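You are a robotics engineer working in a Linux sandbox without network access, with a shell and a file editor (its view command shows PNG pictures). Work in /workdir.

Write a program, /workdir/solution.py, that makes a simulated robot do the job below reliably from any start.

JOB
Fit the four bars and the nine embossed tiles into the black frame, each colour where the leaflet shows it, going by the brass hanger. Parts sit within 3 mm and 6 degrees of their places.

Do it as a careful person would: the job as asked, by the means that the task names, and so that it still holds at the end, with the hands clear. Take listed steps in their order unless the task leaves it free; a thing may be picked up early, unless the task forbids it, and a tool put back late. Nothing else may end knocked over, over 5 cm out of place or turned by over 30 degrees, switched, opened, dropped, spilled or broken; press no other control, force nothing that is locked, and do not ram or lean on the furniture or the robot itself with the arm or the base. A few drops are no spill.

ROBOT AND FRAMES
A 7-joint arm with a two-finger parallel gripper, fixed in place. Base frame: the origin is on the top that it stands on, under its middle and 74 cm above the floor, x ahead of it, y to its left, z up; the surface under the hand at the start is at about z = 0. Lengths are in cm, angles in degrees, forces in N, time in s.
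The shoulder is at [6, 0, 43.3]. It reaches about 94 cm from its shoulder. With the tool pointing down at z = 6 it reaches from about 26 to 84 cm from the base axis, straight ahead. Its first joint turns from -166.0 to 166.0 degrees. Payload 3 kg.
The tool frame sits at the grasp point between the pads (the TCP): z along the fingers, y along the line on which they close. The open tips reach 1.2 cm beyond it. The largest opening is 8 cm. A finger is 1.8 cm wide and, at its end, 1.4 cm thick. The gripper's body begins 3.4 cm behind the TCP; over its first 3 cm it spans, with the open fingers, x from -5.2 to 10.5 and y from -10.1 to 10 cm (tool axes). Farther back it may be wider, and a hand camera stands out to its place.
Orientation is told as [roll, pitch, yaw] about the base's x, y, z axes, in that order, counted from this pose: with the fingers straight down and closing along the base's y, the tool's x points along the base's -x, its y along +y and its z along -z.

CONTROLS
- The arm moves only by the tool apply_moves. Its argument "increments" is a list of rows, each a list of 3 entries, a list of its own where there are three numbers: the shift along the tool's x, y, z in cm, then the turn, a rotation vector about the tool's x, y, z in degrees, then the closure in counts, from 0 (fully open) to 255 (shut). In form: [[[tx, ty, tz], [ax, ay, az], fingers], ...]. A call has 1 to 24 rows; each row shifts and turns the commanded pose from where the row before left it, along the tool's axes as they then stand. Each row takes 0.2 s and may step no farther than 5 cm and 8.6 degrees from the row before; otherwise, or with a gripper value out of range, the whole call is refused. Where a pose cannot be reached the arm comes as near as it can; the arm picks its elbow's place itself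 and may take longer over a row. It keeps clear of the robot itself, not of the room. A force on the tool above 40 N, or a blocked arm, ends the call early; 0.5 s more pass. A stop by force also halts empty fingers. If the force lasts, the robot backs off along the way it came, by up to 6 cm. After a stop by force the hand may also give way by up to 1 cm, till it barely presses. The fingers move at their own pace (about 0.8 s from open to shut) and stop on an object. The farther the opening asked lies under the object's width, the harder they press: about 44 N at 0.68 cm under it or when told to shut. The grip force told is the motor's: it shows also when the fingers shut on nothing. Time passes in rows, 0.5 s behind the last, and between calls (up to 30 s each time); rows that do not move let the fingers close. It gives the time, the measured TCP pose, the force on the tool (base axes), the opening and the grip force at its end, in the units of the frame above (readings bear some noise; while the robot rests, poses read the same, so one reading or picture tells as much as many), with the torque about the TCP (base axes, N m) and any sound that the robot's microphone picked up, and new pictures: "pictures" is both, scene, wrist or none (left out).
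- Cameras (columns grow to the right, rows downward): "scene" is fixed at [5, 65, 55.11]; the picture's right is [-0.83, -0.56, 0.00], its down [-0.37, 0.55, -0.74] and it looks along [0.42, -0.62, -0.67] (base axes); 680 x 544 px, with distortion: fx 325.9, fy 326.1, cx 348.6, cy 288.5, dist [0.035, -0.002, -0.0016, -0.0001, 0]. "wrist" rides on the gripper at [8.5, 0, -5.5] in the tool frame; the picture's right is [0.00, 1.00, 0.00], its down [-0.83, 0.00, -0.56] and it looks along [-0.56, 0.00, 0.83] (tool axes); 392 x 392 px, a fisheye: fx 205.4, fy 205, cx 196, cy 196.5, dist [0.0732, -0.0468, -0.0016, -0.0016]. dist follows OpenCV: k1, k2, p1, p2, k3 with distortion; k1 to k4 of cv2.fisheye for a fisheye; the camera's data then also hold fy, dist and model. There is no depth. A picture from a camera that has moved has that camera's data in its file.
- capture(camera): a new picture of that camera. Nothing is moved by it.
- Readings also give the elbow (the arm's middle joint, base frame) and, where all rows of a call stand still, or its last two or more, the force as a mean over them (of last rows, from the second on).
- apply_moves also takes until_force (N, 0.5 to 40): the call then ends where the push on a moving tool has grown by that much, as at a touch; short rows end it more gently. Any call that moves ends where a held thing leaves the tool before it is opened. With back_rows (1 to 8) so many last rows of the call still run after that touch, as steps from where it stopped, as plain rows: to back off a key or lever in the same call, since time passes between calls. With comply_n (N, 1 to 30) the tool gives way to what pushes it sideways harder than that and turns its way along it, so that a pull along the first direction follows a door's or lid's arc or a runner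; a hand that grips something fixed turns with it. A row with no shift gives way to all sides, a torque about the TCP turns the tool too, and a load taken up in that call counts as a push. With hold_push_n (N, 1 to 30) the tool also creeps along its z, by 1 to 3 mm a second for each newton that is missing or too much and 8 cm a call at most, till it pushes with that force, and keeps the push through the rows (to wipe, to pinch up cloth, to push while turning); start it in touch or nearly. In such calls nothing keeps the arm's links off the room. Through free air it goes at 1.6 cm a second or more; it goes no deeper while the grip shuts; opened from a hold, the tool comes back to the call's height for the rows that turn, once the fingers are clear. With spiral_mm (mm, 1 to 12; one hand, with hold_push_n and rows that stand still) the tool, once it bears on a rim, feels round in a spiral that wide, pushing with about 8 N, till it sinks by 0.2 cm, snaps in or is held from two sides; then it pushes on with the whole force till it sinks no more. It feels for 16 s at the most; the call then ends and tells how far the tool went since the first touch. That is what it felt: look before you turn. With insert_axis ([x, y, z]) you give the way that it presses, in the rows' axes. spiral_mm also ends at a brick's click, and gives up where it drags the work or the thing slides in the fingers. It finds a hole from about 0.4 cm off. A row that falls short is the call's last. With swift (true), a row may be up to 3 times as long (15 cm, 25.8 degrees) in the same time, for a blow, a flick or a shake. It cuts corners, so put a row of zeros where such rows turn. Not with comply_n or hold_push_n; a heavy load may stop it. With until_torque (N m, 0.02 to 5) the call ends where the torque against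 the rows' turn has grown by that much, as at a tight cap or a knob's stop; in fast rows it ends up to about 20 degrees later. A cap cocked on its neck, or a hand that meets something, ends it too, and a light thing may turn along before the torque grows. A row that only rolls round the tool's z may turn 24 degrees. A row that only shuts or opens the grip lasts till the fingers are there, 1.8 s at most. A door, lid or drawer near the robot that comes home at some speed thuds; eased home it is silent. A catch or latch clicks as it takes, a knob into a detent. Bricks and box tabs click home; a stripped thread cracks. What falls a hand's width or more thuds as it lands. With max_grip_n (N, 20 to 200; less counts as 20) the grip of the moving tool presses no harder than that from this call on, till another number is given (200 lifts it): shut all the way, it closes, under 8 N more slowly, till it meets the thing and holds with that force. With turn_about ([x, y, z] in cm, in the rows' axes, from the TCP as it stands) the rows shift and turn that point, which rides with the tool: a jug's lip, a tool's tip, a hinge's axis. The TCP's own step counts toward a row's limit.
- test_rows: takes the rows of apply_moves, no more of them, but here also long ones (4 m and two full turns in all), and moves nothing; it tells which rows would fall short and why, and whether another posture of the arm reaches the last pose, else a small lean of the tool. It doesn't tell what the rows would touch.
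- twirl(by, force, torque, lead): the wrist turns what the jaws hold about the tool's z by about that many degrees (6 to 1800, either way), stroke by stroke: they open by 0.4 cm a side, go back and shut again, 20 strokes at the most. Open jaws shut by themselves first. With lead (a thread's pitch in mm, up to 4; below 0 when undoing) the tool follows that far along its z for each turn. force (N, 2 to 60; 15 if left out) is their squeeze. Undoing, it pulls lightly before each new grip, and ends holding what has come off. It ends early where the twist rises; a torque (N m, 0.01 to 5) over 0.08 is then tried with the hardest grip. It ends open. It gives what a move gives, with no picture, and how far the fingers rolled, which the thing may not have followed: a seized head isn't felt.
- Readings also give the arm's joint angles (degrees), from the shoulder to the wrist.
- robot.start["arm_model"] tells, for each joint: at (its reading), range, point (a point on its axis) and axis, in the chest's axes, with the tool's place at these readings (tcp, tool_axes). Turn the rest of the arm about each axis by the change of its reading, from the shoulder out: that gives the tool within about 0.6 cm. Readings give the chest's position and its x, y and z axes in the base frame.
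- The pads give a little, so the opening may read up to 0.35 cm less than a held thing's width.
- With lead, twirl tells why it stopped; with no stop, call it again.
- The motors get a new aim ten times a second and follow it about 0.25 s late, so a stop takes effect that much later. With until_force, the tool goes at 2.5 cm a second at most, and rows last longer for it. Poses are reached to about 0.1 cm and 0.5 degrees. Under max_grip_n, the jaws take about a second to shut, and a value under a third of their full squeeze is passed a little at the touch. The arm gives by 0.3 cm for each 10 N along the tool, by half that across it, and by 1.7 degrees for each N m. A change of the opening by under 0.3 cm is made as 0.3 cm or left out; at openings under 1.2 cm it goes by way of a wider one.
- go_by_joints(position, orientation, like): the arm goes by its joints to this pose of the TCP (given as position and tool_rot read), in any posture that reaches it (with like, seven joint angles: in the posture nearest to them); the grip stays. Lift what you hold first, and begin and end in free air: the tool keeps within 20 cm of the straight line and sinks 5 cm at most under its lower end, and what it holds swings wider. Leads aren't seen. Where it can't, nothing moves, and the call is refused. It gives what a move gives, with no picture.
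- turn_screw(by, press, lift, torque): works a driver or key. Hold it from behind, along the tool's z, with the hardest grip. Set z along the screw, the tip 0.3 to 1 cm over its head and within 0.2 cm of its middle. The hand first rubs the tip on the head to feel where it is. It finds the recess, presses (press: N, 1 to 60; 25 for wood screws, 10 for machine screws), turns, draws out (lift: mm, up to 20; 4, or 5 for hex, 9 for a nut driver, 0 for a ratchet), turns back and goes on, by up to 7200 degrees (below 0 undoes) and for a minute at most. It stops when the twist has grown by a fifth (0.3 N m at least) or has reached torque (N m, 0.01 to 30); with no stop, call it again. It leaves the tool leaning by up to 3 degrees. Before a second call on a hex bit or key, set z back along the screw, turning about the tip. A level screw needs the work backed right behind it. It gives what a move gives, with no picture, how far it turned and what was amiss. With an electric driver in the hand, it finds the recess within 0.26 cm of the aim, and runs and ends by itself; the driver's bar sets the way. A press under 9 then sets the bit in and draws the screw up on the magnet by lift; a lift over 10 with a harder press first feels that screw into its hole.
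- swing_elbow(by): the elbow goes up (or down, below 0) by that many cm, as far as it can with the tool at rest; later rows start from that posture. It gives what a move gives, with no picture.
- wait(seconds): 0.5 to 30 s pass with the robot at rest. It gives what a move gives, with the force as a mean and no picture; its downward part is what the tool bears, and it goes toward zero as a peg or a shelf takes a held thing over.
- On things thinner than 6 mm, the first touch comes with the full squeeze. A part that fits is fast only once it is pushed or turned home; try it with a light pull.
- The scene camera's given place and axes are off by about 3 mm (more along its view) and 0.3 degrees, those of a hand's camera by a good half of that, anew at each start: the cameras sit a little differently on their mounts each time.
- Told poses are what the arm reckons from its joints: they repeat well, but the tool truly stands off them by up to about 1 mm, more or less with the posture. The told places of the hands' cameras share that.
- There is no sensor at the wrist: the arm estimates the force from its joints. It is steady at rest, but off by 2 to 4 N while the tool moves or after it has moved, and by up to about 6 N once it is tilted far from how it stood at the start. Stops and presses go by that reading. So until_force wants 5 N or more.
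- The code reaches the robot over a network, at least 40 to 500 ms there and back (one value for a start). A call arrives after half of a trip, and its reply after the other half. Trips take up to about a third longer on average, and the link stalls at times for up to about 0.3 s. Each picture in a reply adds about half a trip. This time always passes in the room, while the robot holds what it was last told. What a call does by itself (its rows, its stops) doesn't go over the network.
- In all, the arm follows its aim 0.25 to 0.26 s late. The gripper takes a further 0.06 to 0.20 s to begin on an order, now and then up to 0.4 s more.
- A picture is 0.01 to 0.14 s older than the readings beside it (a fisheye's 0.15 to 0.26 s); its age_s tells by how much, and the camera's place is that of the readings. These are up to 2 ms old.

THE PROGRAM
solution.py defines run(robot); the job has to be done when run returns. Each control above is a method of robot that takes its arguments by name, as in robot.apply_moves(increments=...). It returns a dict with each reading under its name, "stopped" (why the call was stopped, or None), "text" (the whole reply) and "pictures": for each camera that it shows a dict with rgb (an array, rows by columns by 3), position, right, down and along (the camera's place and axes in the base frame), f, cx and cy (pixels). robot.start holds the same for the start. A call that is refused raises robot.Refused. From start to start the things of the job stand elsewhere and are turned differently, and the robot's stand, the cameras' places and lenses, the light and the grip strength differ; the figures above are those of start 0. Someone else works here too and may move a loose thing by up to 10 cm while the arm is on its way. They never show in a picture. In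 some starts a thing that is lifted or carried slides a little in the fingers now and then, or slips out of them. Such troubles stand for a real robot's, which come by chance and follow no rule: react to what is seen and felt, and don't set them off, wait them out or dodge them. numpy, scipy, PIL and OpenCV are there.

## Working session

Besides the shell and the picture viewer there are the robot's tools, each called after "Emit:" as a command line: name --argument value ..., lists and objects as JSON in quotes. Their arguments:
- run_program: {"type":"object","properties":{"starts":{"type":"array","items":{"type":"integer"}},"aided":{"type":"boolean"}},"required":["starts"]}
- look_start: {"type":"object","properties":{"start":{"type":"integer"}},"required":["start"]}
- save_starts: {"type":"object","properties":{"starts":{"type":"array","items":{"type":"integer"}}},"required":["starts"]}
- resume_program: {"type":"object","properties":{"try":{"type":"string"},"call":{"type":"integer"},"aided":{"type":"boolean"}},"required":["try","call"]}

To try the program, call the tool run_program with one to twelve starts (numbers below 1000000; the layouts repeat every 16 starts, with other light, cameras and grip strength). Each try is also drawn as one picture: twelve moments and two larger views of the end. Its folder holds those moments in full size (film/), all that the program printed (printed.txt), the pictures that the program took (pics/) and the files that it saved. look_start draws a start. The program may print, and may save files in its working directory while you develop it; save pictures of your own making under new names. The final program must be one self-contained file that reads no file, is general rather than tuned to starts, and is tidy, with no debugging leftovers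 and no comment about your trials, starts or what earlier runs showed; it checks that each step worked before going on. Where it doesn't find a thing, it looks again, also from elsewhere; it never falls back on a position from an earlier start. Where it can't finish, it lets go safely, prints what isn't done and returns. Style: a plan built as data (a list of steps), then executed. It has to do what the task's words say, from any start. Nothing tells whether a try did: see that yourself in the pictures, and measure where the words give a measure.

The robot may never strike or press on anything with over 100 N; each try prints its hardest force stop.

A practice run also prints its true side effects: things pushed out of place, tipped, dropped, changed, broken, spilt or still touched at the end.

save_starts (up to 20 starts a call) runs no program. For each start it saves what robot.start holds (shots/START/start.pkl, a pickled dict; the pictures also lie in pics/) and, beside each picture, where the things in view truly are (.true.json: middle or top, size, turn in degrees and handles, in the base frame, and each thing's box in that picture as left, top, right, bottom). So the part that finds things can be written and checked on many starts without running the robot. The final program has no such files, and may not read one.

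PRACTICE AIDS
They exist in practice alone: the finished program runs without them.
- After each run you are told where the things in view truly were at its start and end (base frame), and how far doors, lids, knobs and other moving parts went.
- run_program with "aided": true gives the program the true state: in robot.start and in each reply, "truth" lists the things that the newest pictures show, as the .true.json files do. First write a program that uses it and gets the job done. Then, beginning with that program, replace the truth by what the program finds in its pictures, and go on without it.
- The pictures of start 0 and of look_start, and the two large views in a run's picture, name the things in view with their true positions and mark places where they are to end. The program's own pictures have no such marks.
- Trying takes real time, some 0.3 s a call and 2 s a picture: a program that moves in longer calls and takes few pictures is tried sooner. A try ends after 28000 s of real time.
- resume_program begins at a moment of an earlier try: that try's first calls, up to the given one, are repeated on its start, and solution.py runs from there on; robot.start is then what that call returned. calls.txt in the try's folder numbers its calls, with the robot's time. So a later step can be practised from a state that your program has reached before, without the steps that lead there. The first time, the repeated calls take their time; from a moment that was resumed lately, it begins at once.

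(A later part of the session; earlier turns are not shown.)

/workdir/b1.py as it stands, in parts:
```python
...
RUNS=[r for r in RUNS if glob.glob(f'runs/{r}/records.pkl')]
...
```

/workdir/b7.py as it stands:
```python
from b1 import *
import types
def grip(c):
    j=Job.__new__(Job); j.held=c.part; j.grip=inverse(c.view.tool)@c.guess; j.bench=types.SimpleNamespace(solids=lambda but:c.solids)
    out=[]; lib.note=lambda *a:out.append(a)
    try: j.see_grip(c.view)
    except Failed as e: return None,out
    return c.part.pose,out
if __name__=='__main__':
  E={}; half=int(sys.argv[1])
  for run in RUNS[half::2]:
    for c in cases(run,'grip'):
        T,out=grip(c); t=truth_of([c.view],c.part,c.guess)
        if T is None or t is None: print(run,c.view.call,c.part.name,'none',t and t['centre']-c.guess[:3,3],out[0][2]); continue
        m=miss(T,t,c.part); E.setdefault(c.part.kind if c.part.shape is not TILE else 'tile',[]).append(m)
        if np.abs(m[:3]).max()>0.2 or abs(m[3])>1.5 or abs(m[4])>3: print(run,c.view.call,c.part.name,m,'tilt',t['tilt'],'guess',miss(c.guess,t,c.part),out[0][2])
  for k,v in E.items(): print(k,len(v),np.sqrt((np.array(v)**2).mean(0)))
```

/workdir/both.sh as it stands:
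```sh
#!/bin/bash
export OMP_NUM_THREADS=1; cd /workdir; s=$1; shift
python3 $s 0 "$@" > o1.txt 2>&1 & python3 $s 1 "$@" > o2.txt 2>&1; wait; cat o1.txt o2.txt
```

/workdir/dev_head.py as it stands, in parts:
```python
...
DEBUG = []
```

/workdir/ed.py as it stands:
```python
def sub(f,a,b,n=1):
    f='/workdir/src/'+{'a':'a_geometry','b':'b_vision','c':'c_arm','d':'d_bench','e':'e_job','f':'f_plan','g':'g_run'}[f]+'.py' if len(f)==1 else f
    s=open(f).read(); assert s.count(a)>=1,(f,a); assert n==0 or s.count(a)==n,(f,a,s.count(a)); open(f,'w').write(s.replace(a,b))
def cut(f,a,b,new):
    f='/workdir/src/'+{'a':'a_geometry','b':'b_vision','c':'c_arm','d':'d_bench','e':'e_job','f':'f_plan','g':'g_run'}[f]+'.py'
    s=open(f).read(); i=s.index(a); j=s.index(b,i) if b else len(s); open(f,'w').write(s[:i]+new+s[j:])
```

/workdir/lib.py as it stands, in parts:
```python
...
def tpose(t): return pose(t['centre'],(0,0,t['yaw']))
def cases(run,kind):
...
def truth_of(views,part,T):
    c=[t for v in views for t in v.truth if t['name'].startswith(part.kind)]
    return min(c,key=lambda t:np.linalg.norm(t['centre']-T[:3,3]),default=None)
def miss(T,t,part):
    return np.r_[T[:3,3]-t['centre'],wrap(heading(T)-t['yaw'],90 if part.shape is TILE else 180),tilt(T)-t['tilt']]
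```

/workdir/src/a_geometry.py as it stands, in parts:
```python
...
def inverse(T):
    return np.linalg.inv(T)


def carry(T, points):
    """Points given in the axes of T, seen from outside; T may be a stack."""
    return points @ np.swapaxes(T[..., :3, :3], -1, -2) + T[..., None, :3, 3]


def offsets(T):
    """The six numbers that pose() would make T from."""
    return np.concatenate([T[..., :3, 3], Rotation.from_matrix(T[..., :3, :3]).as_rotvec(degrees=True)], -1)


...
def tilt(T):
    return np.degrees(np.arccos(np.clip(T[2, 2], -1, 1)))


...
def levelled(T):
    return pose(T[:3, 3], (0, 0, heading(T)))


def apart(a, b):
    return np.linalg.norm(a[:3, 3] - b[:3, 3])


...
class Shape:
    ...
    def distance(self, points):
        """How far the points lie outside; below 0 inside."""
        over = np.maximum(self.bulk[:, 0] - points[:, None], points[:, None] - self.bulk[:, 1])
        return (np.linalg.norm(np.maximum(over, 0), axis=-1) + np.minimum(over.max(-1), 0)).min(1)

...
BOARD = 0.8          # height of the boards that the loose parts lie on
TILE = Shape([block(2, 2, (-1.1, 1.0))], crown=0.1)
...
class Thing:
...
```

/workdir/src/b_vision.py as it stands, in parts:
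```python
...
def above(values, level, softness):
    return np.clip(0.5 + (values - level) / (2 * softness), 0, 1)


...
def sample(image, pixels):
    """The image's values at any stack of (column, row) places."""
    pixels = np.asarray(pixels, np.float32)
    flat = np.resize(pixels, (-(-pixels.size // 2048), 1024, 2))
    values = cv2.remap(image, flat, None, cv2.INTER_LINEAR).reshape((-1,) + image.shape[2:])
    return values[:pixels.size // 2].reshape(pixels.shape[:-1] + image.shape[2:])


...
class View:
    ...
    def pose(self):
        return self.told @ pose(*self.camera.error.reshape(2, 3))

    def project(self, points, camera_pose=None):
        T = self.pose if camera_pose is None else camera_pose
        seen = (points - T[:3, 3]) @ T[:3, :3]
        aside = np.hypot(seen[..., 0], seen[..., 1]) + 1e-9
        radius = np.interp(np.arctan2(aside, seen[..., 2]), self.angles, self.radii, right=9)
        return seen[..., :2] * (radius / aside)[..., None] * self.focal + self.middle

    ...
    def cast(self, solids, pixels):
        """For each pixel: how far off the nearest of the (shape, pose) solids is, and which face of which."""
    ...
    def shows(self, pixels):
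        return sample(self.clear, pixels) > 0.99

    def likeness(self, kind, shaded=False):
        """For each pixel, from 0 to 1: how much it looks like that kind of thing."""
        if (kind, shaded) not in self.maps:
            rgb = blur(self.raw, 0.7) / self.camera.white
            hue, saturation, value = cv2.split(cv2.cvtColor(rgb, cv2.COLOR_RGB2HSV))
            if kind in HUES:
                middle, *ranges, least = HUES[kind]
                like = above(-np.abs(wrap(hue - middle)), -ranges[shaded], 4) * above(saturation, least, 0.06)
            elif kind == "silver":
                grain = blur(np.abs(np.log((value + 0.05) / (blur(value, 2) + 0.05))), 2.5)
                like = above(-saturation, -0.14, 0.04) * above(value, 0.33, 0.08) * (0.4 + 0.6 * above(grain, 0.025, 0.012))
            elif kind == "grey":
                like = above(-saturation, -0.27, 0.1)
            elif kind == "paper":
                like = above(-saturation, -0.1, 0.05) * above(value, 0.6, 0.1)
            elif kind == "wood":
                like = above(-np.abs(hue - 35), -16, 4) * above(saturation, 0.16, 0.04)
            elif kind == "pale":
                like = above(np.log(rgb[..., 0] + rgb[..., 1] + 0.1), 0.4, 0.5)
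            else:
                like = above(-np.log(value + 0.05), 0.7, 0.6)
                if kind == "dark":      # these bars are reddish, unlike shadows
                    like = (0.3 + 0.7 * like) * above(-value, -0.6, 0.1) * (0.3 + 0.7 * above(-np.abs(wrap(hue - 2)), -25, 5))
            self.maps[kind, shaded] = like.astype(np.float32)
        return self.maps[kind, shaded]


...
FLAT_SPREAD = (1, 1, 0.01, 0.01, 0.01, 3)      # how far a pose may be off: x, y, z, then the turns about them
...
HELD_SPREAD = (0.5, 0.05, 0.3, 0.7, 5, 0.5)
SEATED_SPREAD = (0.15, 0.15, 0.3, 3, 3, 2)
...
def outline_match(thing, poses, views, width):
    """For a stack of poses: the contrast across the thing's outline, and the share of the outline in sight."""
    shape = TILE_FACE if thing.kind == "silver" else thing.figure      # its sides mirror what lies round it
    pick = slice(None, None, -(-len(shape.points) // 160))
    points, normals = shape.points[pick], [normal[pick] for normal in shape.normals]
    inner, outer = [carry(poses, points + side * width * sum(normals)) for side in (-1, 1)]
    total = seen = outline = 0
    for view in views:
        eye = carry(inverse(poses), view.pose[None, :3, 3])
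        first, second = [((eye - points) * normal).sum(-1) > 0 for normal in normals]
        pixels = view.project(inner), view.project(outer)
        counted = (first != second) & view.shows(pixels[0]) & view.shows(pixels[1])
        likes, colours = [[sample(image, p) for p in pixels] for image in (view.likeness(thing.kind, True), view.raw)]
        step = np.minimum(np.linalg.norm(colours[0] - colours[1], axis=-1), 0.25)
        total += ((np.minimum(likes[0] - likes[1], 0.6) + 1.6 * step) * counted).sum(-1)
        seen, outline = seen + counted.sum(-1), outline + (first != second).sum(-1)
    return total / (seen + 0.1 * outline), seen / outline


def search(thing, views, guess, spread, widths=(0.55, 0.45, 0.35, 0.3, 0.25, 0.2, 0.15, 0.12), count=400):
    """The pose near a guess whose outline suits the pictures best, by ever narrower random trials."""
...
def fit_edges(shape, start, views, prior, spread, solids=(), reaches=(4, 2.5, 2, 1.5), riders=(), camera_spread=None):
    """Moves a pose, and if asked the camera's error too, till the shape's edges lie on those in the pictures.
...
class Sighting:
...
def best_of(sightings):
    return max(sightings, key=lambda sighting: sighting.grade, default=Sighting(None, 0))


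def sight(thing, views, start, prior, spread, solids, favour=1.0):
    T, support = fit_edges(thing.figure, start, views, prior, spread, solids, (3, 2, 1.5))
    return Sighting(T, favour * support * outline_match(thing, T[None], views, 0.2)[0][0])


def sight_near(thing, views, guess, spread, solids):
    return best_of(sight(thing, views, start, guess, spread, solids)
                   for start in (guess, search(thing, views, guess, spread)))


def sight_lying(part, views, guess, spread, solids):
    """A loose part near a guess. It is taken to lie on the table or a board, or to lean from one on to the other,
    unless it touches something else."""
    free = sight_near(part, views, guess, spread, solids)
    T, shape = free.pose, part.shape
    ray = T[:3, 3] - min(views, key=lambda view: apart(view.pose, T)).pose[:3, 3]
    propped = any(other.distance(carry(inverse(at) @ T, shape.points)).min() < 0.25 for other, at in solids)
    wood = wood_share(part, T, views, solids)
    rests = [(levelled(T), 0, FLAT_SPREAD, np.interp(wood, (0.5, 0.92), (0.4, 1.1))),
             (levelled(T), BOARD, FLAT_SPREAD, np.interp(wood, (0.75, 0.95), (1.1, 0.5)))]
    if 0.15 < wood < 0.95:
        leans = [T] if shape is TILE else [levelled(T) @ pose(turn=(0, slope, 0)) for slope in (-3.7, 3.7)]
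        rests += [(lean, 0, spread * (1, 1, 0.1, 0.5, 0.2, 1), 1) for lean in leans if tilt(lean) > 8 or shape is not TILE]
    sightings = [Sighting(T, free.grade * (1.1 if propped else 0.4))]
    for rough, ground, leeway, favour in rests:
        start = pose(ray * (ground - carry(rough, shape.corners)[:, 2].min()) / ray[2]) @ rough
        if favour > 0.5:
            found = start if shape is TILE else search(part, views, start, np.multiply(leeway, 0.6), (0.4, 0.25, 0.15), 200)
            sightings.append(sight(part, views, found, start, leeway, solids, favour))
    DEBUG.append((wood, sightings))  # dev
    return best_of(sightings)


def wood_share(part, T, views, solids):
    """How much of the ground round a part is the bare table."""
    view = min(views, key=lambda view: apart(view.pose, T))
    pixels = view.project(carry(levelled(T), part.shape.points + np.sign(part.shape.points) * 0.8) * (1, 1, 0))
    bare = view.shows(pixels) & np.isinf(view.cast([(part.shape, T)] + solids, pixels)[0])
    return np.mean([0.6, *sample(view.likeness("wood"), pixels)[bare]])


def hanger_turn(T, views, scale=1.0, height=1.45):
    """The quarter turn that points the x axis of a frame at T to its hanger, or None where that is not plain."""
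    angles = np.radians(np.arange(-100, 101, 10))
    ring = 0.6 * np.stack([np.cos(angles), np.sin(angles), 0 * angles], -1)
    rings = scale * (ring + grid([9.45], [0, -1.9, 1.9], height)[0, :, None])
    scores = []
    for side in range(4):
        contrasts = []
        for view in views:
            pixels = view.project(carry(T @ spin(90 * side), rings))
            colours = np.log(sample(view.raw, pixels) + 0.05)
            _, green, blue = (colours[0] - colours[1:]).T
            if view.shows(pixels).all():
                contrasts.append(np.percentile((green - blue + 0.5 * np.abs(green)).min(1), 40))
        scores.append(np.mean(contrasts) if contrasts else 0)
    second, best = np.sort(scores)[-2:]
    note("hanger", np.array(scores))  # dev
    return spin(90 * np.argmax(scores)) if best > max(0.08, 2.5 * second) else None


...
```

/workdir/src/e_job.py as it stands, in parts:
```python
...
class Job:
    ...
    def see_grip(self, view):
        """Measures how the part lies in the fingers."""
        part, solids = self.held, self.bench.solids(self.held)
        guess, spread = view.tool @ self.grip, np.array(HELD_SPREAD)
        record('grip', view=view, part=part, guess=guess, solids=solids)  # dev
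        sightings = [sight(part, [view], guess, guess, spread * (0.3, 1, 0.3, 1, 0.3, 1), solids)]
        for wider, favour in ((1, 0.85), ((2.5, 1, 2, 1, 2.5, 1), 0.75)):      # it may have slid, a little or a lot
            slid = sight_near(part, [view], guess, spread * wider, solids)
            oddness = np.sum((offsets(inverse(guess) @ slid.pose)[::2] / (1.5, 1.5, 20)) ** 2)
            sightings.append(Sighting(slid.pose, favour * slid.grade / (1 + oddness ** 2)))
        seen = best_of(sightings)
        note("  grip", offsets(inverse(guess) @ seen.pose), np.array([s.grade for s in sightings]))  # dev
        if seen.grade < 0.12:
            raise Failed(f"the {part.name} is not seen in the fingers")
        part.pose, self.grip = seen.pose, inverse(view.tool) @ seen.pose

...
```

```bash
cd /workdir && export OMP_NUM_THREADS=1; python3 - <<'EOF'
from ed import *
sub('b','like = above(-saturation, -0.27, 0.1)','like = above(-saturation, -0.2, 0.08)')
sub('b','''TILE_FACE if thing.kind == "silver" else thing.figure      # its sides mirror what lies round it''','''TILE_FACE if thing.kind in ("silver", "grey") else thing.figure      # its sides mirror what lies round it''')
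sub('e','''        guess, spread = view.tool @ self.grip, np.array(HELD_SPREAD)
''','''        model = Thing("grey", TILE) if part.kind == "silver" else part      # held, its face mirrors the dark hand
        guess, spread = view.tool @ self.grip, np.array(HELD_SPREAD)
''')
sub('e','sightings = [sight(part, [view], guess, guess,','sightings = [sight(model, [view], guess, guess,')
sub('e','slid = sight_near(part, [view]','slid = sight_near(model, [view]')
EOF
./both.sh b7.py | cut -c1-170; time ./both.sh b1.py | cut -c1-220
```

```text
013_start13 200 green tile [ 0.22  0.   -0.07 -0.56 -0.31] tilt 1 guess [ 0.1   0.01 -0.08 -0.3  -0.9 ] [0.72 0.61 0.54]
013_start2 357 orange tile [ 0.2  -0.04 -0.05 -0.87  0.3 ] tilt 0 guess [ 0.07 -0.03 -0.14 -1.    0.14] [0.69 0.6  0.53]
014_start1 105 pale bar [ 0.24  0.02  0.02 -0.02  0.28] tilt 0 guess [ 0.2  -0.01 -0.01  0.1   0.2 ] [0.48 0.44 0.4 ]
014_start1 195 blue tile [ 0.1   0.2  -0.02  0.15 -0.53] tilt 1 guess [ 0.04  0.17  0.01 -0.03 -0.59] [0.7  0.59 0.52]
014_start1 308 purple tile [ 0.13  0.02  0.02 -0.62 -4.09] tilt 5 guess [ 0.1  -0.04  0.01 -0.53 -4.79] [0.51 0.44 0.39]
014_start4 107 pale bar [ 0.26 -0.05  0.06 -0.17  0.42] tilt 0 guess [0.23 0.01 0.05 0.   0.2 ] [0.46 0.42 0.38]
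014_start4 490 teal tile [ 0.19 -0.02 -0.13  0.01 -3.49] tilt 8 guess [-0.22 -0.11 -0.63 -0.4  -7.9 ] [0.04 0.31 0.19]
014_start4 504 teal tile [ 0.29 -0.07 -0.62 -0.17 -7.41] tilt 8 guess [ 0.33 -0.02 -0.75  0.2  -7.85] [0.62 0.54 0.45]
014_start7 383 green tile [ 0.07 -0.09 -0.03  0.24  3.65] tilt 0 guess [ 0.04 -0.09  0.17  0.18  0.16] [0.58 0.59 0.51]
015_start30 61 dark bar [-0.05 -0.2   0.03 -0.55  0.49] tilt 0 guess [-0.01 -0.24  0.08 -0.33  0.2 ] [0.64 0.58 0.49]
015_start30 368 teal tile [-0.2  -0.11  0.03 -1.01  1.1 ] tilt 0 guess [-0.21 -0.07 -0.04 -0.89  0.49] [0.55 0.48 0.41]
dark 20 [0.07 0.07 0.06 0.38 0.78]
pale 19 [0.11 0.05 0.05 0.31 0.41]
tile 92 [0.11 0.07 0.09 0.47 1.27]
013_start14 200 green tile [0.23 0.   0.1  0.3  0.24] tilt 0 guess [0.1  0.   0.   0.35 0.28] [0.43 0.36 0.32]
013_start5 154 pale bar [-0.21  0.13 -0.01  0.23  0.86] tilt 0 guess [-0.15  0.06 -0.06  0.3   0.2 ] [0.53 0.52 0.46]
013_start5 410 orange tile [ 0.01  0.18 -0.07 -1.79 -2.29] tilt 3 guess [ 0.   -0.01 -0.17 -1.55 -2.69] [0.66 0.56 0.49]
014_start3 229 pink tile [-0.05  0.01 -0.31  0.31 -6.48] tilt 10 guess [ 0.32 -0.   -0.57  0.39 -9.9 ] [0.38 0.45 0.41]
014_start3 302 teal tile [-0.24  0.09  0.06  0.36  0.71] tilt 0 guess [-0.3   0.   -0.05  0.17  0.48] [0.62 0.52 0.46]
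014_start6 482 orange tile [-0.28  0.   -0.07 -0.21 -1.47] tilt 2 guess [-0.2  -0.07 -0.2  -0.3  -1.36] [0.57 0.49 0.45]
014_start8 523 orange tile [-0.23  0.01  0.02  0.52 -1.94] tilt 3 guess [-0.14  0.01 -0.15  0.3  -2.59] [0.64 0.59 0.51]
015_start25 243 silver tile [ 0.03  0.28 -0.18 -0.86  3.45] tilt 0 guess [ 0.02  0.64 -0.08 -0.9   0.1 ] [0.27 0.28 0.25]
015_start25 315 orange tile [ 0.06  0.21 -0.06 -0.11 -1.48] tilt 2 guess [ 0.01 -0.03 -0.1  -0.2  -1.68] [0.64 0.57 0.54]
dark 18 [0.06 0.08 0.04 0.35 0.57]
pale 18 [0.08 0.07 0.04 0.27 0.48]
tile 93 [0.09 0.09 0.07 0.45 1.09]
014_start4 381 purple tile [-0.62  8.03 -0.    7.54  0.  ] grade 0.01 true z 1.9 tilt 0 wood 0.00 [(1.8, 4, 0.0), (1.9, 0, 0.01)]
015_start26 43 dark bar [-0.06  0.07  0.1   0.05 -6.  ] grade 0.51 true z 1.3 tilt 6 wood 0.54 [(1.3, 5, 0.24), (1.4, 0, 0.51), (1.1, 4, 0.5), (1.1, 3, 0.4)]
015_start28 303 teal tile [-0.15  0.04 -0.    3.2   0.  ] grade 0.45 true z 1.9 tilt 0 wood 0.00 [(1.8, 4, 0.26), (1.9, 0, 0.45)]
015_start30 383 orange tile [ -0.23   0.35  -0.4    4.45 -10.  ] grade 0.46 true z 1.5 tilt 10 wood 0.99 [(1.3, 8, 0.24), (1.1, 0, 0.46)]
015_start30 415 orange tile [ -0.1   -0.05   0.4   -1.87 -10.  ] grade 0.40 true z 1.5 tilt 10 wood 0.79 [(1.6, 6, 0.29), (1.1, 0, 0.28), (1.9, 0, 0.4)]
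dark 19 [0.08 0.08 0.05 0.34 1.68 0.68] least grade 0.51
pale 26 [0.08 0.06 0.   0.32 0.   0.85] least grade 0.74
tile 98 [0.1  0.08 0.06 0.91 1.49 0.71] least grade 0.34
013_start14 144 yellow tile [ 0.11  0.09 -0.02 -2.73  0.33] grade 0.60 true z 1.8 tilt 18 wood 0.67 [(1.8, 18, 0.24), (1.1, 0, 0.29), (1.9, 0, 0.49), (1.8, 18, 0.6)]
013_start5 40 dark bar [  2.78 -12.31   0.   -89.58   0.  ] grade 0.10 true z 1.4 tilt 0 wood 0.50 [(0.6, 1, 0.02), (1.4, 0, 0.1), (1.1, 4, 0.05), (1.1, 4, 0.04)]
014_start6 42 dark bar [  5.51  -6.14   0.8  -11.35   0.  ] grade 0.01 true z 0.6 tilt 0 wood 0.72 [(1.1, 3, 0.0), (0.6, 0, 0.0), (1.4, 0, 0.01), (1.1, 4, 0.0), (1.1, 4, 0.0)]
014_start6 341 green tile [-0.15  0.23 -0.    3.11  0.  ] grade 0.47 true z 1.9 tilt 0 wood 0.00 [(1.5, 1, 0.27), (1.9, 0, 0.47)]
014_start6 452 teal tile [-0.25  0.13  0.    0.84  0.  ] grade 0.72 true z 1.9 tilt 0 wood 0.01 [(2.0, 1, 0.27), (1.9, 0, 0.72)]
014_start8 21 dark bar [-0.11 -0.04  0.3   0.47 -7.  ] grade 0.41 true z 1.1 tilt 7 wood 0.61 [(1.5, 2, 0.06), (0.6, 0, 0.21), (1.4, 0, 0.41), (1.1, 4, 0.39), (1.1, 4, 0.39)]
014_start8 515 orange tile [-0.04 -0.04  0.1  -2.52  1.71] grade 0.69 true z 1.8 tilt 18 wood 0.82 [(1.8, 20, 0.28), (1.1, 0, 0.24), (1.9, 0, 0.35), (1.9, 20, 0.69)]
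015_start25 235 silver tile [ 0.    0.62 -0.   -0.65  0.  ] grade 0.30 true z 1.9 tilt 0 wood 0.00 [(1.7, 12, 0.17), (1.9, 0, 0.3)]
015_start31 252 silver tile [-0.03 -0.11  0.05  5.04  4.37] grade 0.46 true z 1.7 tilt 14 wood 0.69 [(1.3, 15, 0.29), (1.1, 0, 0.23), (1.9, 0, 0.23), (1.7, 18, 0.46)]
dark 21 [0.08 0.08 0.08 0.31 2.   0.67] least grade 0.40
pale 26 [0.07 0.08 0.02 0.34 0.16 0.85] least grade 0.67
tile 96 [0.09 0.11 0.02 0.94 0.59 0.7 ] least grade 0.30
real	0m57.462s
user	1m52.726s
sys	0m1.392s
```

```bash
cd /workdir && export OMP_NUM_THREADS=1; cat > b18.py <<'EOF'
from b1 import *
rows=[]
for run in RUNS[int(sys.argv[1])::2]:
    for c in cases(run,'seat'):
        p=c.part; t=truth_of([c.view],p,c.place)
        T,s=fit_edges(p.shape,c.place,[c.view],c.place,SEATED_SPREAD,c.solids,(4,3,2,1.5))
        off=inverse(c.place)@T; zs=carry(off,p.shape.corners[1::2])[:,2]-p.shape.high[2]
        m=miss(c.place,t,p) if t else np.zeros(5)
        bad=np.abs(m[:2]).max()>.5 or abs(m[2])>.15 or abs(m[4])>2
        ok=s>.6 and np.abs(off[:3,3]).max()<.27 and np.ptp(zs)<.3
        if bad or not ok: print(run,c.view.call,p.name,'TRULY OUT' if bad else '',m if bad else '','off',offsets(off),'top %.2f..%.2f'%(zs.min(),zs.max()),'sup %.2f'%s,'match %.2f'%outline_match(p,T[None],[c.view],.2)[0][0], 'OK!' if ok else '')
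        rows.append(1)
print(len(rows))
EOF
./both.sh b18.py | cut -c1-190
```

```text
013_start13 390 red tile   off [ 0.02 -0.05 -0.01  3.23 -1.19 -0.11] top -0.16..0.14 sup 0.83 match 0.72 
013_start13 393 red tile   off [ 0.06 -0.18 -0.07  2.29  3.09 -0.51] top -0.26..0.11 sup 0.85 match 0.40 
013_start13 390 orange tile   off [-0.04  0.04 -0.03 -0.75  0.75 -0.42] top -0.08..0.03 sup 0.55 match 0.81 
013_start13 390 purple tile   off [-0.04 -0.14 -0.39 -0.51  0.81 -0.55] top -0.44..-0.35 sup 0.61 match 0.88 
013_start13 390 silver tile   off [ 0.02 -0.01 -0.16  1.3  -0.88 -0.17] top -0.24..-0.09 sup 0.55 match 0.86 
013_start13 393 silver tile   off [ 0.03 -0.17 -0.28  1.03  1.73 -0.21] top -0.38..-0.19 sup 0.80 match 0.78 
013_start2 129 red tile   off [-0.21  0.06  0.29  1.39  1.46  0.15] top 0.19..0.38 sup 0.88 match 0.69 
013_start2 233 pink tile TRULY OUT [  0.51   0.07  -0.61  -0.87 -20.99] off [-0.18 -0.02  0.38  0.93  0.65  0.52] top 0.33..0.44 sup 0.67 match 0.75 
013_start2 380 pink tile   off [ 0.04  0.01 -0.52 -0.1   5.48 -0.03] top -0.72..-0.33 sup 0.74 match 0.75 
013_start2 383 pink tile   off [-0.11 -0.06 -0.08 -0.9  -1.46  0.2 ] top -0.16..0.00 sup 0.51 match 0.85 
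014_start1 40 dark bar   off [-0.08 -0.02  0.19 -0.73  1.44 -0.13] top -0.02..0.41 sup 0.78 match 0.62 
014_start1 391 teal tile   off [-0.   -0.07 -0.04  0.35  0.39 -0.73] top -0.07..-0.01 sup 0.47 match 0.70 
014_start1 391 pink tile   off [-0.03 -0.   -0.46 -0.4  -5.8  -0.04] top -0.68..-0.25 sup 0.83 match 0.73 
014_start1 394 pink tile   off [ 0.06 -0.08 -0.32  0.16  3.6  -0.09] top -0.46..-0.19 sup 0.82 match 0.80 
014_start1 391 silver tile   off [ 0.02  0.06 -0.23 -1.89  0.38  0.71] top -0.31..-0.15 sup 0.53 match 0.82 
014_start1 394 silver tile   off [-0.15  0.01 -0.39 -5.63  1.6   0.34] top -0.65..-0.15 sup 0.81 match 0.90 
014_start4 518 teal tile TRULY OUT [  0.3   -0.19  -0.6   -0.98 -20.99] off [ 0.04  0.16  0.4   0.37  1.79 -0.96] top 0.33..0.48 sup 0.74 match 0.82 
014_start4 622 teal tile   off [-0.03 -0.05 -0.13 -0.2  -1.82  2.51] top -0.20..-0.05 sup 0.39 match 0.80 
014_start4 622 pink tile   off [ 0.01  0.04 -0.42  0.67 -2.96 -0.16] top -0.55..-0.29 sup 0.79 match 0.68 
014_start7 80 dark bar   off [-0.01 -0.03  0.14 -0.44  1.9  -0.03] top -0.13..0.42 sup 0.83 match 0.67 
014_start7 517 teal tile   off [-0.02 -0.04  0.06 -0.97  1.14  1.03] top -0.02..0.13 sup 0.59 match 0.87 
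015_start22 366 pink tile   off [ 0.01  0.   -0.52 -0.6  -5.03 -0.11] top -0.72..-0.33 sup 0.75 match 0.68 
015_start26 70 dark bar   off [-0.08 -0.02  0.17  0.1   1.21 -0.17] top -0.00..0.35 sup 0.83 match 0.71 
015_start26 219 green tile   off [ 0.15  0.14 -0.35 -0.37 -0.39 -0.57] top -0.38..-0.32 sup 0.83 match 0.75 
015_start26 340 orange tile   off [-0.    0.03 -0.33  2.37  0.17  0.84] top -0.42..-0.24 sup 0.60 match 0.65 
015_start26 340 pink tile   off [-0.24 -0.01 -0.08  1.58  0.85  0.25] top -0.17..0.00 sup 0.51 match 0.31 
015_start28 54 dark bar   off [-0.08  0.01  0.11  0.13  1.2  -0.03] top -0.06..0.28 sup 0.79 match 0.69 
015_start28 177 yellow tile   off [-0.29 -0.08  0.24  0.74  1.96 -0.08] top 0.15..0.33 sup 0.82 match 0.66 
015_start28 322 teal tile   off [ 0.11  0.01 -0.03 -0.05  0.77 -0.33] top -0.05..0.00 sup 0.59 match 0.86 
015_start28 358 teal tile   off [ 0.01 -0.   -0.02  0.18  0.78  1.79] top -0.05..0.01 sup 0.51 match 0.84 
015_start28 358 pink tile   off [-0.02  0.06 -0.43  0.27 -4.6   0.01] top -0.60..-0.26 sup 0.83 match 0.75 
015_start28 361 pink tile   off [ 0.07 -0.01 -0.29  0.21  3.64  0.12] top -0.43..-0.16 sup 0.89 match 0.76 
015_start30 72 dark bar   off [-0.07  0.    0.14 -0.03  1.31 -0.1 ] top -0.04..0.33 sup 0.92 match 0.67 
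015_start30 175 yellow tile   off [-0.3   0.06  0.25  0.16  3.89  0.39] top 0.10..0.39 sup 0.83 match 0.67 
015_start30 438 pink tile   off [-0.    0.03 -0.52  0.12 -5.41  0.12] top -0.72..-0.33 sup 0.88 match 0.74 
015_start30 441 pink tile   off [ 0.09  0.17 -0.37  1.08  5.16  0.68] top -0.59..-0.15 sup 0.77 match 0.84 
015_start30 494 teal tile   off [-0.05 -0.08  0.12  0.99  0.34 -0.15] top 0.07..0.16 sup 0.55 match 0.75 
015_start30 494 pink tile   off [ 0.02 -0.   -0.55 -0.25 -5.51  0.18] top -0.75..-0.35 sup 0.81 match 0.74 
015_start30 497 pink tile   off [ 0.09  0.14 -0.37  0.58  5.37  1.02] top -0.58..-0.17 sup 0.75 match 0.80 
223
013_start14 63 dark bar   off [-0.05 -0.01  0.15 -0.96  1.56 -0.2 ] top -0.08..0.38 sup 0.89 match 0.67 
013_start14 308 purple tile   off [ 0.02  0.03 -0.31  0.45  2.48  0.28] top -0.41..-0.21 sup 0.65 match 0.77 
013_start14 382 teal tile   off [-0.21 -0.06 -0.   -1.71  5.03 -1.26] top -0.24..0.23 sup 0.76 match 0.70 
013_start14 423 orange tile   off [ 0.12 -0.01 -0.36  4.51 -0.02  0.53] top -0.52..-0.20 sup 0.77 match 0.83 
013_start14 423 pink tile   off [-0.03  0.08 -0.51  0.67 -7.18 -0.74] top -0.79..-0.24 sup 0.89 match 0.78 
013_start14 423 silver tile   off [-0.02  0.08 -0.15 -1.69  0.05 -0.6 ] top -0.22..-0.09 sup 0.56 match 0.82 
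013_start14 426 silver tile   off [-0.05  0.1  -0.31 -4.56  0.86  0.54] top -0.50..-0.12 sup 0.73 match 0.83 
013_start5 134 pale bar   off [-0.    0.01  0.09 -0.07 -1.14  0.  ] top -0.07..0.26 sup 0.95 match 0.77 
013_start5 423 teal tile   off [ 0.04  0.07  0.12 -0.37  0.01  0.03] top 0.11..0.14 sup 0.55 match 0.84 
013_start5 423 pink tile   off [-0.12 -0.03 -0.15  0.07 -0.39  0.31] top -0.17..-0.13 sup 0.39 match 0.61 
013_start5 423 silver tile   off [ 0.02 -0.08 -0.3  -3.28  0.66  0.11] top -0.44..-0.16 sup 0.88 match 0.86 
014_start3 338 orange tile   off [ 0.18  0.05  0.18  0.04 -4.65 -0.36] top 0.01..0.34 sup 0.85 match 0.66 
014_start6 205 yellow tile TRULY OUT [ 1.12 -0.04 -0.   -0.32  0.03] off [-0.05  0.01  0.07 -0.2  -2.86  0.6 ] top -0.04..0.18 sup 0.50 match 0.54 
014_start6 496 pink tile   off [ 0.01 -0.   -0.56  0.1  -5.68  0.04] top -0.76..-0.36 sup 0.81 match 0.68 
014_start6 499 pink tile   off [ 0.09  0.12 -0.33  1.43  4.54  1.1 ] top -0.54..-0.12 sup 0.63 match 0.83 
014_start8 537 purple tile   off [ 0.01  0.   -0.13  2.06 -2.05 -0.57] top -0.28..0.01 sup 0.58 match 0.71 
014_start8 540 purple tile   off [ 0.13 -0.02 -0.14  3.18  2.85  0.15] top -0.35..0.07 sup 0.78 match 0.51 
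014_start8 537 pink tile   off [-0.08  0.03 -0.09  1.74 -0.18 -2.31] top -0.16..-0.03 sup 0.51 match 0.79 
014_start8 540 pink tile   off [-0.07 -0.14 -0.31 -0.66 -4.23  1.07] top -0.49..-0.14 sup 0.78 match 0.81 
014_start8 537 silver tile   off [-0.19  0.14  0.42  2.63  0.11  0.5 ] top 0.33..0.52 sup 0.66 match 0.58 
014_start8 540 silver tile   off [-0.11 -0.11 -0.28  0.64 -2.54 -0.51] top -0.39..-0.17 sup 0.74 match 0.81 
015_start25 205 green tile   off [ 0.01 -0.05  0.07  0.28  0.2   0.38] top 0.06..0.09 sup 0.59 match 0.62 
015_start25 328 orange tile   off [ 0.01 -0.   -0.01  0.02  0.43  0.56] top -0.02..0.01 sup 0.23 match 0.59 
015_start25 328 green tile   off [-0.02  0.06 -0.3   0.16  2.85 -0.21] top -0.40..-0.19 sup 0.74 match 0.68 
015_start25 328 purple tile   off [-0.01 -0.01 -0.15 -0.08 -0.19  0.18] top -0.16..-0.14 sup 0.57 match 0.86 
015_start27 65 dark bar   off [ 0.01 -0.    0.13 -0.06  1.56  0.04] top -0.09..0.36 sup 0.79 match 0.67 
015_start27 191 yellow tile   off [-0.2  -0.04  0.33 -0.49  1.81 -0.06] top 0.25..0.41 sup 0.85 match 0.67 
015_start27 365 teal tile   off [-0.05  0.02  0.03 -0.55  1.12  0.46] top -0.03..0.09 sup 0.36 match 0.84 
015_start27 365 purple tile   off [ 0.04 -0.06 -0.07  3.   -1.33  0.59] top -0.22..0.08 sup 0.86 match 0.69 
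015_start27 368 purple tile   off [ 0.06 -0.16 -0.06  2.29  3.35 -0.29] top -0.26..0.13 sup 0.83 match 0.54 
015_start27 365 pink tile   off [-0.01  0.03 -0.3   1.21 -2.96 -0.07] top -0.45..-0.16 sup 0.61 match 0.79 
015_start29 372 purple tile   off [ 0.11 -0.14 -0.1   0.91  0.4  -0.62] top -0.15..-0.06 sup 0.24 match 0.82 
015_start31 40 dark bar   off [-0.08 -0.    0.16 -0.49  1.33 -0.1 ] top -0.04..0.35 sup 0.88 match 0.69 
015_start31 316 teal tile   off [ 0.16 -0.03  0.28  0.39 -0.26 -0.05] top 0.26..0.31 sup 0.59 match 0.77 
015_start31 346 pink tile   off [ 0.01 -0.01 -0.5   0.01 -5.56 -0.27] top -0.70..-0.31 sup 0.88 match 0.74 
216
```

```bash
cd /workdir && export OMP_NUM_THREADS=1; python3 - <<'EOF'
from ed import *
cut('b','def sight_lying','def hanger_turn','''def sight_lying(part, views, guess, spread, solids):
    """A loose part near a guess: flat on the table, a board or another thing, or leaning from one on to the other."""
    shape, view = part.shape, min(views, key=lambda view: apart(view.pose, guess))

    def lowered(T, ground):
        ray = T[:3, 3] - view.pose[:3, 3]
        return pose(ray * (ground - carry(T, shape.corners)[:, 2].min()) / ray[2]) @ T

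    def gap(T):
        return min([other.distance(carry(inverse(at) @ T, shape.points)).min() for other, at in solids if apart(at, T) < 21],
                   default=9)

    tops = tops_under(shape, guess, solids)
    free = [sight_near(part, views, start, spread, solids) for start in [guess, *(lowered(guess, top) for top in tops)]]
    sightings = [Sighting(seen.pose, seen.grade * (1.1 if gap(seen.pose) < 0.25 else 0.4)) for seen in free]
    T = best_of(free).pose
    wood = wood_share(part, T, view, solids)
    grounds = {0: np.interp(wood, (0.5, 0.92), (0.4, 1.1)), BOARD: np.interp(wood, (0.75, 0.95), (1.1, 0.5))}
    rests = [(levelled(rough), ground, FLAT_SPREAD, favour) for ground, favour in (grounds | dict.fromkeys(tops, 1.1)).items()
             for rough in ((T, guess) if shape is TILE else (T,))]
    leaning = spread * (1, 1, 0.1, 0.5, 0.2, 1)
    if shape is TILE and wood > 0.15:
        rests += [(T, 0, leaning, 1)] * bool(tilt(T) > 8 and wood < 0.95)
        rests += [(levelled(T) @ turn @ pose(turn=(0, 12, 0)), 0, leaning, 0.85) for turn in part.turns]
    elif 0.15 < wood < 0.95:
        rests += [(levelled(T) @ pose(turn=(0, slope, 0)), 0, leaning, 1) for slope in (-3.7, 3.7)]
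    for rough, ground, leeway, favour in rests:
        if favour > 0.5:
            start = lowered(rough, ground)
            found = start if shape is TILE else search(part, views, start, np.multiply(leeway, 0.6), (0.4, 0.25, 0.15), 200)
            sightings.append(sight(part, views, found, start, leeway, solids, favour))
    DEBUG.append((wood, sightings))  # dev
    return best_of(Sighting(seen.pose, seen.grade * np.interp(gap(seen.pose), (-0.5, -0.25), (0.4, 1))) for seen in sightings)


def tops_under(shape, T, solids):
    """The heights at which the solids would bear a part that came down at T."""
    tops = set()
    for other, at in solids:
        points = carry(inverse(at) @ T, shape.points)[:, None, :2]
        under = ((points > other.bulk[:, 0, :2]) & (points < other.bulk[:, 1, :2])).all(-1).any(0)
        tops.update(np.round((at[2, 3] + other.bulk[under, 1, 2]) / 0.2) * 0.2)
    return sorted(tops)


def wood_share(part, T, view, solids):
    """How much of the ground round a part is the bare table."""
    pixels = view.project(carry(levelled(T), part.shape.points + np.sign(part.shape.points) * 0.8) * (1, 1, 0))
    bare = view.shows(pixels) & np.isinf(view.cast([(part.shape, T)] + solids, pixels)[0])
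    return np.mean([0.6, *sample(view.likeness("wood"), pixels)[bare]])


''')
EOF
time ./both.sh b1.py | cut -c1-260
```

```text
014_start1 300 purple tile [ 0.19 -0.04  0.   -2.65  0.  ] grade 0.51 true z 1.9 tilt 0 wood 0.00 [(1.9, 5, 0.24), (1.9, 0, 0.46), (1.9, 0, 0.51)]
014_start4 381 purple tile [-0.62  8.03 -0.    7.54  0.  ] grade 0.01 true z 1.9 tilt 0 wood 0.00 [(1.8, 4, 0.0), (1.9, 0, 0.01), (1.9, 0, 0.0)]
015_start26 43 dark bar [-0.06  0.07  0.1   0.05 -6.  ] grade 0.51 true z 1.3 tilt 6 wood 0.54 [(1.3, 5, 0.24), (1.4, 0, 0.51), (1.1, 4, 0.5), (1.1, 3, 0.4)]
015_start28 303 teal tile [-0.15  0.03 -0.    3.07  0.  ] grade 0.52 true z 1.9 tilt 0 wood 0.00 [(1.8, 4, 0.26), (1.9, 0, 0.45), (1.9, 0, 0.52)]
015_start30 383 orange tile [ -0.23   0.36  -0.4    2.83 -10.  ] grade 0.47 true z 1.5 tilt 10 wood 0.99 [(1.3, 8, 0.24), (1.1, 0, 0.46), (1.1, 0, 0.47), (1.5, 12, 0.32), (1.5, 13, 0.43), (1.5, 10, 0.44), (1.5, 11, 0.3)]
dark 19 [0.08 0.08 0.05 0.34 1.68 0.68] least grade 0.51
pale 26 [0.08 0.06 0.   0.32 0.   0.85] least grade 0.74
tile 98 [0.1  0.08 0.04 0.85 1.13 0.72] least grade 0.40
013_start14 144 yellow tile [ 0.11  0.09 -0.02 -2.73  0.33] grade 0.60 true z 1.8 tilt 18 wood 0.67 [(1.8, 18, 0.24), (1.1, 0, 0.29), (1.1, 0, 0.29), (1.9, 0, 0.49), (1.9, 0, 0.48), (1.8, 18, 0.6), (1.5, 12, 0.34), (1.5, 12, 0.26), (1.5, 15, 0.39), (1.5, 13, 0
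013_start5 40 dark bar [  2.78 -12.31   0.   -89.58   0.  ] grade 0.10 true z 1.4 tilt 0 wood 0.50 [(0.6, 1, 0.02), (1.4, 0, 0.1), (1.1, 4, 0.05), (1.1, 4, 0.04)]
014_start6 42 dark bar [  5.51  -6.14   0.8  -11.35   0.  ] grade 0.01 true z 0.6 tilt 0 wood 0.72 [(1.1, 3, 0.0), (0.6, 0, 0.0), (1.4, 0, 0.01), (1.1, 4, 0.0), (1.1, 4, 0.0)]
014_start6 341 green tile [-0.15  0.23 -0.    3.19  0.  ] grade 0.48 true z 1.9 tilt 0 wood 0.00 [(1.5, 1, 0.27), (1.9, 0, 0.47), (1.9, 0, 0.48)]
014_start6 452 teal tile [-0.25  0.13  0.    0.84  0.  ] grade 0.72 true z 1.9 tilt 0 wood 0.01 [(2.0, 1, 0.27), (1.9, 0, 0.72), (1.9, 0, 0.72)]
014_start8 21 dark bar [-0.11 -0.04  0.3   0.47 -7.  ] grade 0.41 true z 1.1 tilt 7 wood 0.61 [(1.5, 2, 0.06), (0.6, 0, 0.21), (1.4, 0, 0.41), (1.1, 4, 0.39), (1.1, 4, 0.39)]
014_start8 515 orange tile [-0.04 -0.04  0.1  -2.52  1.71] grade 0.69 true z 1.8 tilt 18 wood 0.82 [(1.8, 20, 0.28), (1.1, 0, 0.24), (1.1, 0, 0.27), (1.9, 0, 0.35), (1.9, 0, 0.32), (1.9, 20, 0.69), (1.6, 12, 0.26), (1.5, 11, 0.14), (1.5, 13, 0.32), (1.5, 12, 0
015_start25 182 green tile [ 0.25  0.14 -0.37  0.52 10.85] grade 0.50 true z 1.9 tilt 0 wood 0.44 [(1.6, 2, 0.24), (1.9, 0, 0.42), (1.9, 0, 0.41), (1.5, 11, 0.46), (1.5, 12, 0.4), (1.5, 11, 0.5), (1.5, 11, 0.39)]
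dark 21 [0.08 0.08 0.08 0.31 2.   0.67] least grade 0.40
pale 26 [0.06 0.08 0.   0.34 0.   0.85] least grade 0.67
tile 96 [0.1  0.09 0.05 0.76 1.17 0.71] least grade 0.34
real	1m5.949s
user	2m9.324s
sys	0m1.425s
```

```bash
cd /workdir && export OMP_NUM_THREADS=1; python3 b2.py 015_start30:383 015_start25:182
```

```text
015_start30 383 fit [ -0.23   0.36  -0.4    2.83 -10.  ] [0.84] 0.5242718446601942
015_start30 383 from truth [-0.1   0.09 -0.01  3.74 -2.25] [0.83] 0.6435643564356436
015_start25 182 fit [ 0.25  0.14 -0.37  0.52 10.85] [0.79] 0.726027397260274
015_start25 182 from truth [-0.02  0.14 -0.   -1.04  0.  ] [0.8] 0.5217391304347826
```

View /workdir/m.png

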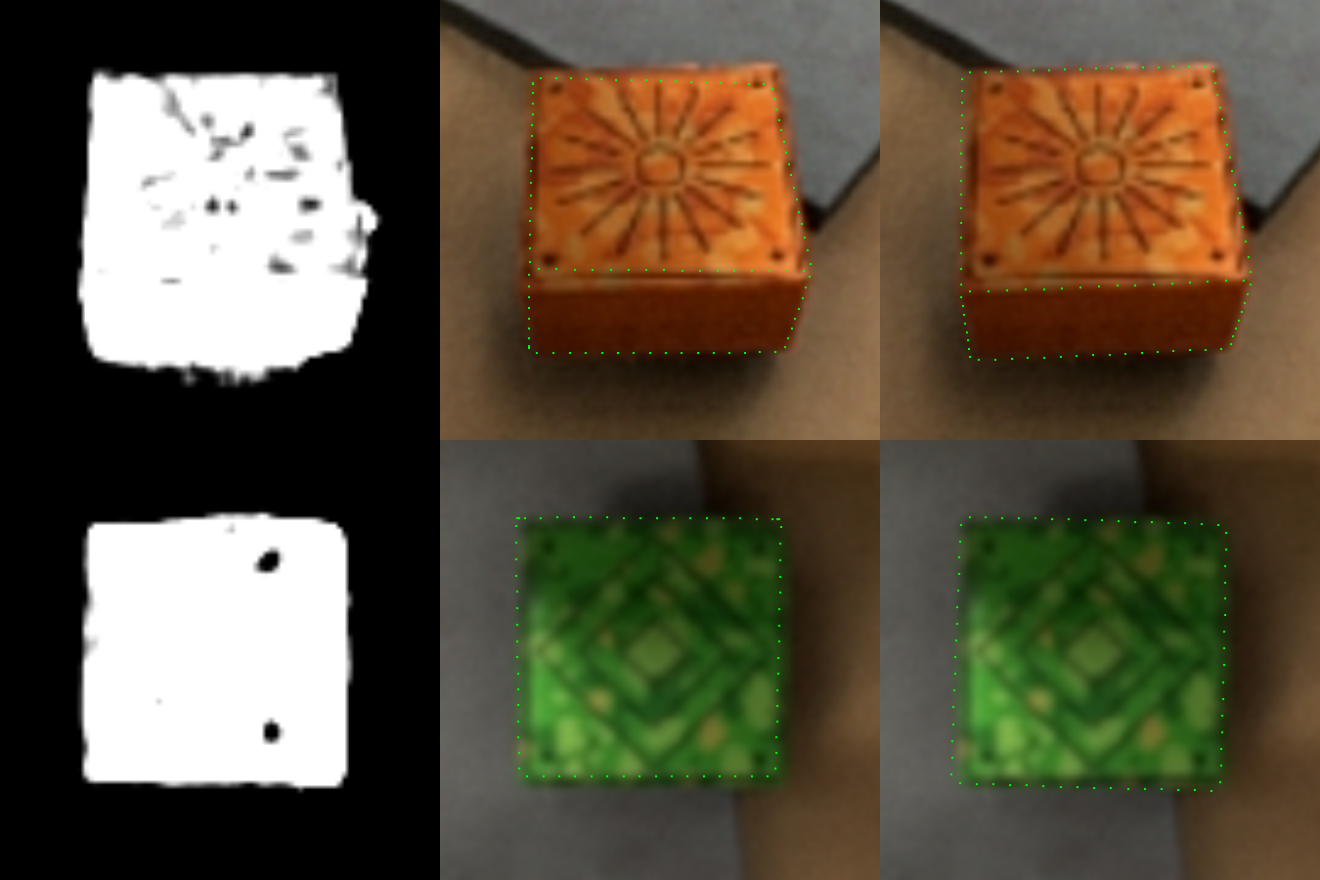

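```bash
cd /workdir && export OMP_NUM_THREADS=1; python3 - <<'EOF'
from ed import *
cut('b','def wood_share','def hanger_turn','''def wood_share(part, T, view, solids):
    """How much of the nearest ground that shows round a part is the bare table."""
    points = part.shape.points
    rings = np.array([carry(levelled(T), points + np.sign(points) * distance) for distance in (0.8, 1.5, 2.2)])
    pixels = view.project(rings * (1, 1, 0))
    bare = view.shows(pixels) & np.isinf(view.cast([(part.shape, T)] + solids, pixels)[0])
    return np.mean([0.6, *sample(view.likeness("wood"), pixels)[bare & (bare.cumsum(0) == 1)]])


''')
cut('b','    if shape is TILE and wood > 0.15:','    for rough, ground, leeway','''    if shape is TILE and 0.5 < wood < 0.97:
        leans = [(levelled(T) @ turn @ pose(turn=(0, 12, 0)), 0.85) for turn in part.turns] + [(T, float(tilt(T) > 8))]
        rests += [(lean, 0, leaning, favour) for lean, favour in leans]
    elif shape is not TILE and 0.15 < wood < 0.95:
        rests += [(levelled(T) @ pose(turn=(0, slope, 0)), 0, leaning, 1) for slope in (-3.7, 3.7)]
''')
EOF
time ./both.sh b1.py | cut -c1-200; cat > b19.py <<'EOF'
from b1 import *
for run in RUNS[int(sys.argv[1])::2]:
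    for c in cases(run,'close'):
        t=truth_of([c.view],c.part,c.guess)
        if t is None or np.linalg.norm(t['centre']-c.guess[:3,3])>2: continue
        w=wood_share(c.part,tpose(t),c.view,c.solids); z=t['centre'][2]-(1.1 if c.part.shape is TILE else .6)
        k='lean' if t['tilt']>2 else 'board' if z>.5 else 'table'
        if k=='lean' or (k=='board' and w>.3) or (k=='table' and w<.95): print(c.part.shape is TILE and 'tile' or 'bar',k,'%.2f'%w,end='; ')
EOF
./both.sh b19.py | tr ';' '\n' | sed 's/^ //' | sort | awk '{k=$1" "$2; a[k]=a[k]" "$3} END{for(k in a) print k":"a[k]}'
```

```text
014_start1 300 purple tile [ 0.19 -0.04  0.   -2.65  0.  ] grade 0.51 true z 1.9 tilt 0 wood 0.00 [(1.9, 5, 0.24), (1.9, 0, 0.46), (1.9, 0, 0.51)]
014_start4 356 silver tile [ 0.04 -0.19 -0.06 -0.52 -1.23] grade 0.24 true z 1.7 tilt 18 wood 0.43 [(1.6, 17, 0.24), (1.9, 0, 0.15), (1.9, 0, 0.2)]
014_start4 381 purple tile [-0.62  8.03 -0.    7.54  0.  ] grade 0.01 true z 1.9 tilt 0 wood 0.00 [(1.8, 4, 0.0), (1.9, 0, 0.01), (1.9, 0, 0.0)]
015_start26 43 dark bar [-0.06  0.07  0.1   0.05 -6.  ] grade 0.51 true z 1.3 tilt 6 wood 0.54 [(1.3, 5, 0.24), (1.4, 0, 0.51), (1.1, 4, 0.5), (1.1, 3, 0.4)]
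015_start28 303 teal tile [-0.15  0.03 -0.    3.07  0.  ] grade 0.52 true z 1.9 tilt 0 wood 0.00 [(1.8, 4, 0.26), (1.9, 0, 0.45), (1.9, 0, 0.52)]
015_start30 383 orange tile [-0.1   0.13  0.01  2.95 -0.37] grade 0.44 true z 1.5 tilt 10 wood 0.85 [(1.3, 8, 0.24), (1.1, 0, 0.41), (1.1, 0, 0.42), (1.9, 0, 0.27), (1.9, 0, 0.19), (1.5, 12, 0.32), (1
dark 19 [0.08 0.08 0.05 0.34 1.68 0.68] least grade 0.51
pale 26 [0.08 0.06 0.   0.32 0.   0.85] least grade 0.74
tile 98 [0.1  0.08 0.01 0.86 0.51 0.71] least grade 0.24
013_start14 144 yellow tile [ 0.11  0.09 -0.02 -2.73  0.33] grade 0.60 true z 1.8 tilt 18 wood 0.59 [(1.8, 18, 0.24), (1.1, 0, 0.23), (1.1, 0, 0.23), (1.9, 0, 0.49), (1.9, 0, 0.48), (1.5, 12, 0.34), (
013_start5 40 dark bar [  2.78 -12.31   0.   -89.58   0.  ] grade 0.10 true z 1.4 tilt 0 wood 0.50 [(0.6, 1, 0.02), (1.4, 0, 0.1), (1.1, 4, 0.05), (1.1, 4, 0.04)]
013_start5 212 blue tile [  0.1   -0.01   0.2   -1.46 -16.  ] grade 0.44 true z 1.7 tilt 16 wood 0.39 [(1.5, 17, 0.3), (1.9, 0, 0.38), (1.9, 0, 0.44)]
014_start6 42 dark bar [  5.51  -6.14   0.8  -11.35   0.  ] grade 0.01 true z 0.6 tilt 0 wood 0.72 [(1.1, 3, 0.0), (0.6, 0, 0.0), (1.4, 0, 0.01), (1.1, 4, 0.0), (1.1, 4, 0.0)]
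014_start6 341 green tile [-0.15  0.23 -0.    3.19  0.  ] grade 0.48 true z 1.9 tilt 0 wood 0.00 [(1.5, 1, 0.27), (1.9, 0, 0.47), (1.9, 0, 0.48)]
014_start6 452 teal tile [-0.25  0.13  0.    0.84  0.  ] grade 0.72 true z 1.9 tilt 0 wood 0.00 [(2.0, 1, 0.27), (1.9, 0, 0.72), (1.9, 0, 0.72)]
014_start8 21 dark bar [-0.11 -0.04  0.3   0.47 -7.  ] grade 0.41 true z 1.1 tilt 7 wood 0.61 [(1.5, 2, 0.06), (0.6, 0, 0.21), (1.4, 0, 0.41), (1.1, 4, 0.39), (1.1, 4, 0.39)]
014_start8 515 orange tile [-0.04 -0.04  0.1  -2.52  1.71] grade 0.69 true z 1.8 tilt 18 wood 0.80 [(1.8, 20, 0.28), (1.1, 0, 0.24), (1.1, 0, 0.27), (1.9, 0, 0.37), (1.9, 0, 0.34), (1.6, 12, 0.26), (1
dark 21 [0.08 0.08 0.08 0.31 2.   0.67] least grade 0.40
pale 26 [0.06 0.08 0.   0.34 0.   0.85] least grade 0.67
tile 96 [0.09 0.09 0.04 0.78 1.68 0.71] least grade 0.34
tile lean: 0.36 0.42 0.47 0.50 0.50 0.50 0.52 0.53 0.54 0.55 0.55 0.58 0.58 0.59 0.60 0.62 0.70 0.72 0.75 0.78 0.79 0.80 0.87 0.90 0.92 0.99
bar lean: 0.51 0.54 0.54 0.69 0.69 0.69 0.70 0.70 0.83
bar board: 0.31 0.32 0.32 0.33 0.33 0.35 0.36 0.36 0.38 0.39 0.44 0.44 0.46 0.46 0.48 0.48 0.50
tile board: 0.30 0.30 0.31 0.33 0.34 0.34 0.36 0.39 0.42 0.42 0.42 0.45 0.46 0.49 0.50 0.50 0.52 0.65
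real	0m56.637s
user	1m51.310s
sys	0m1.244s
```

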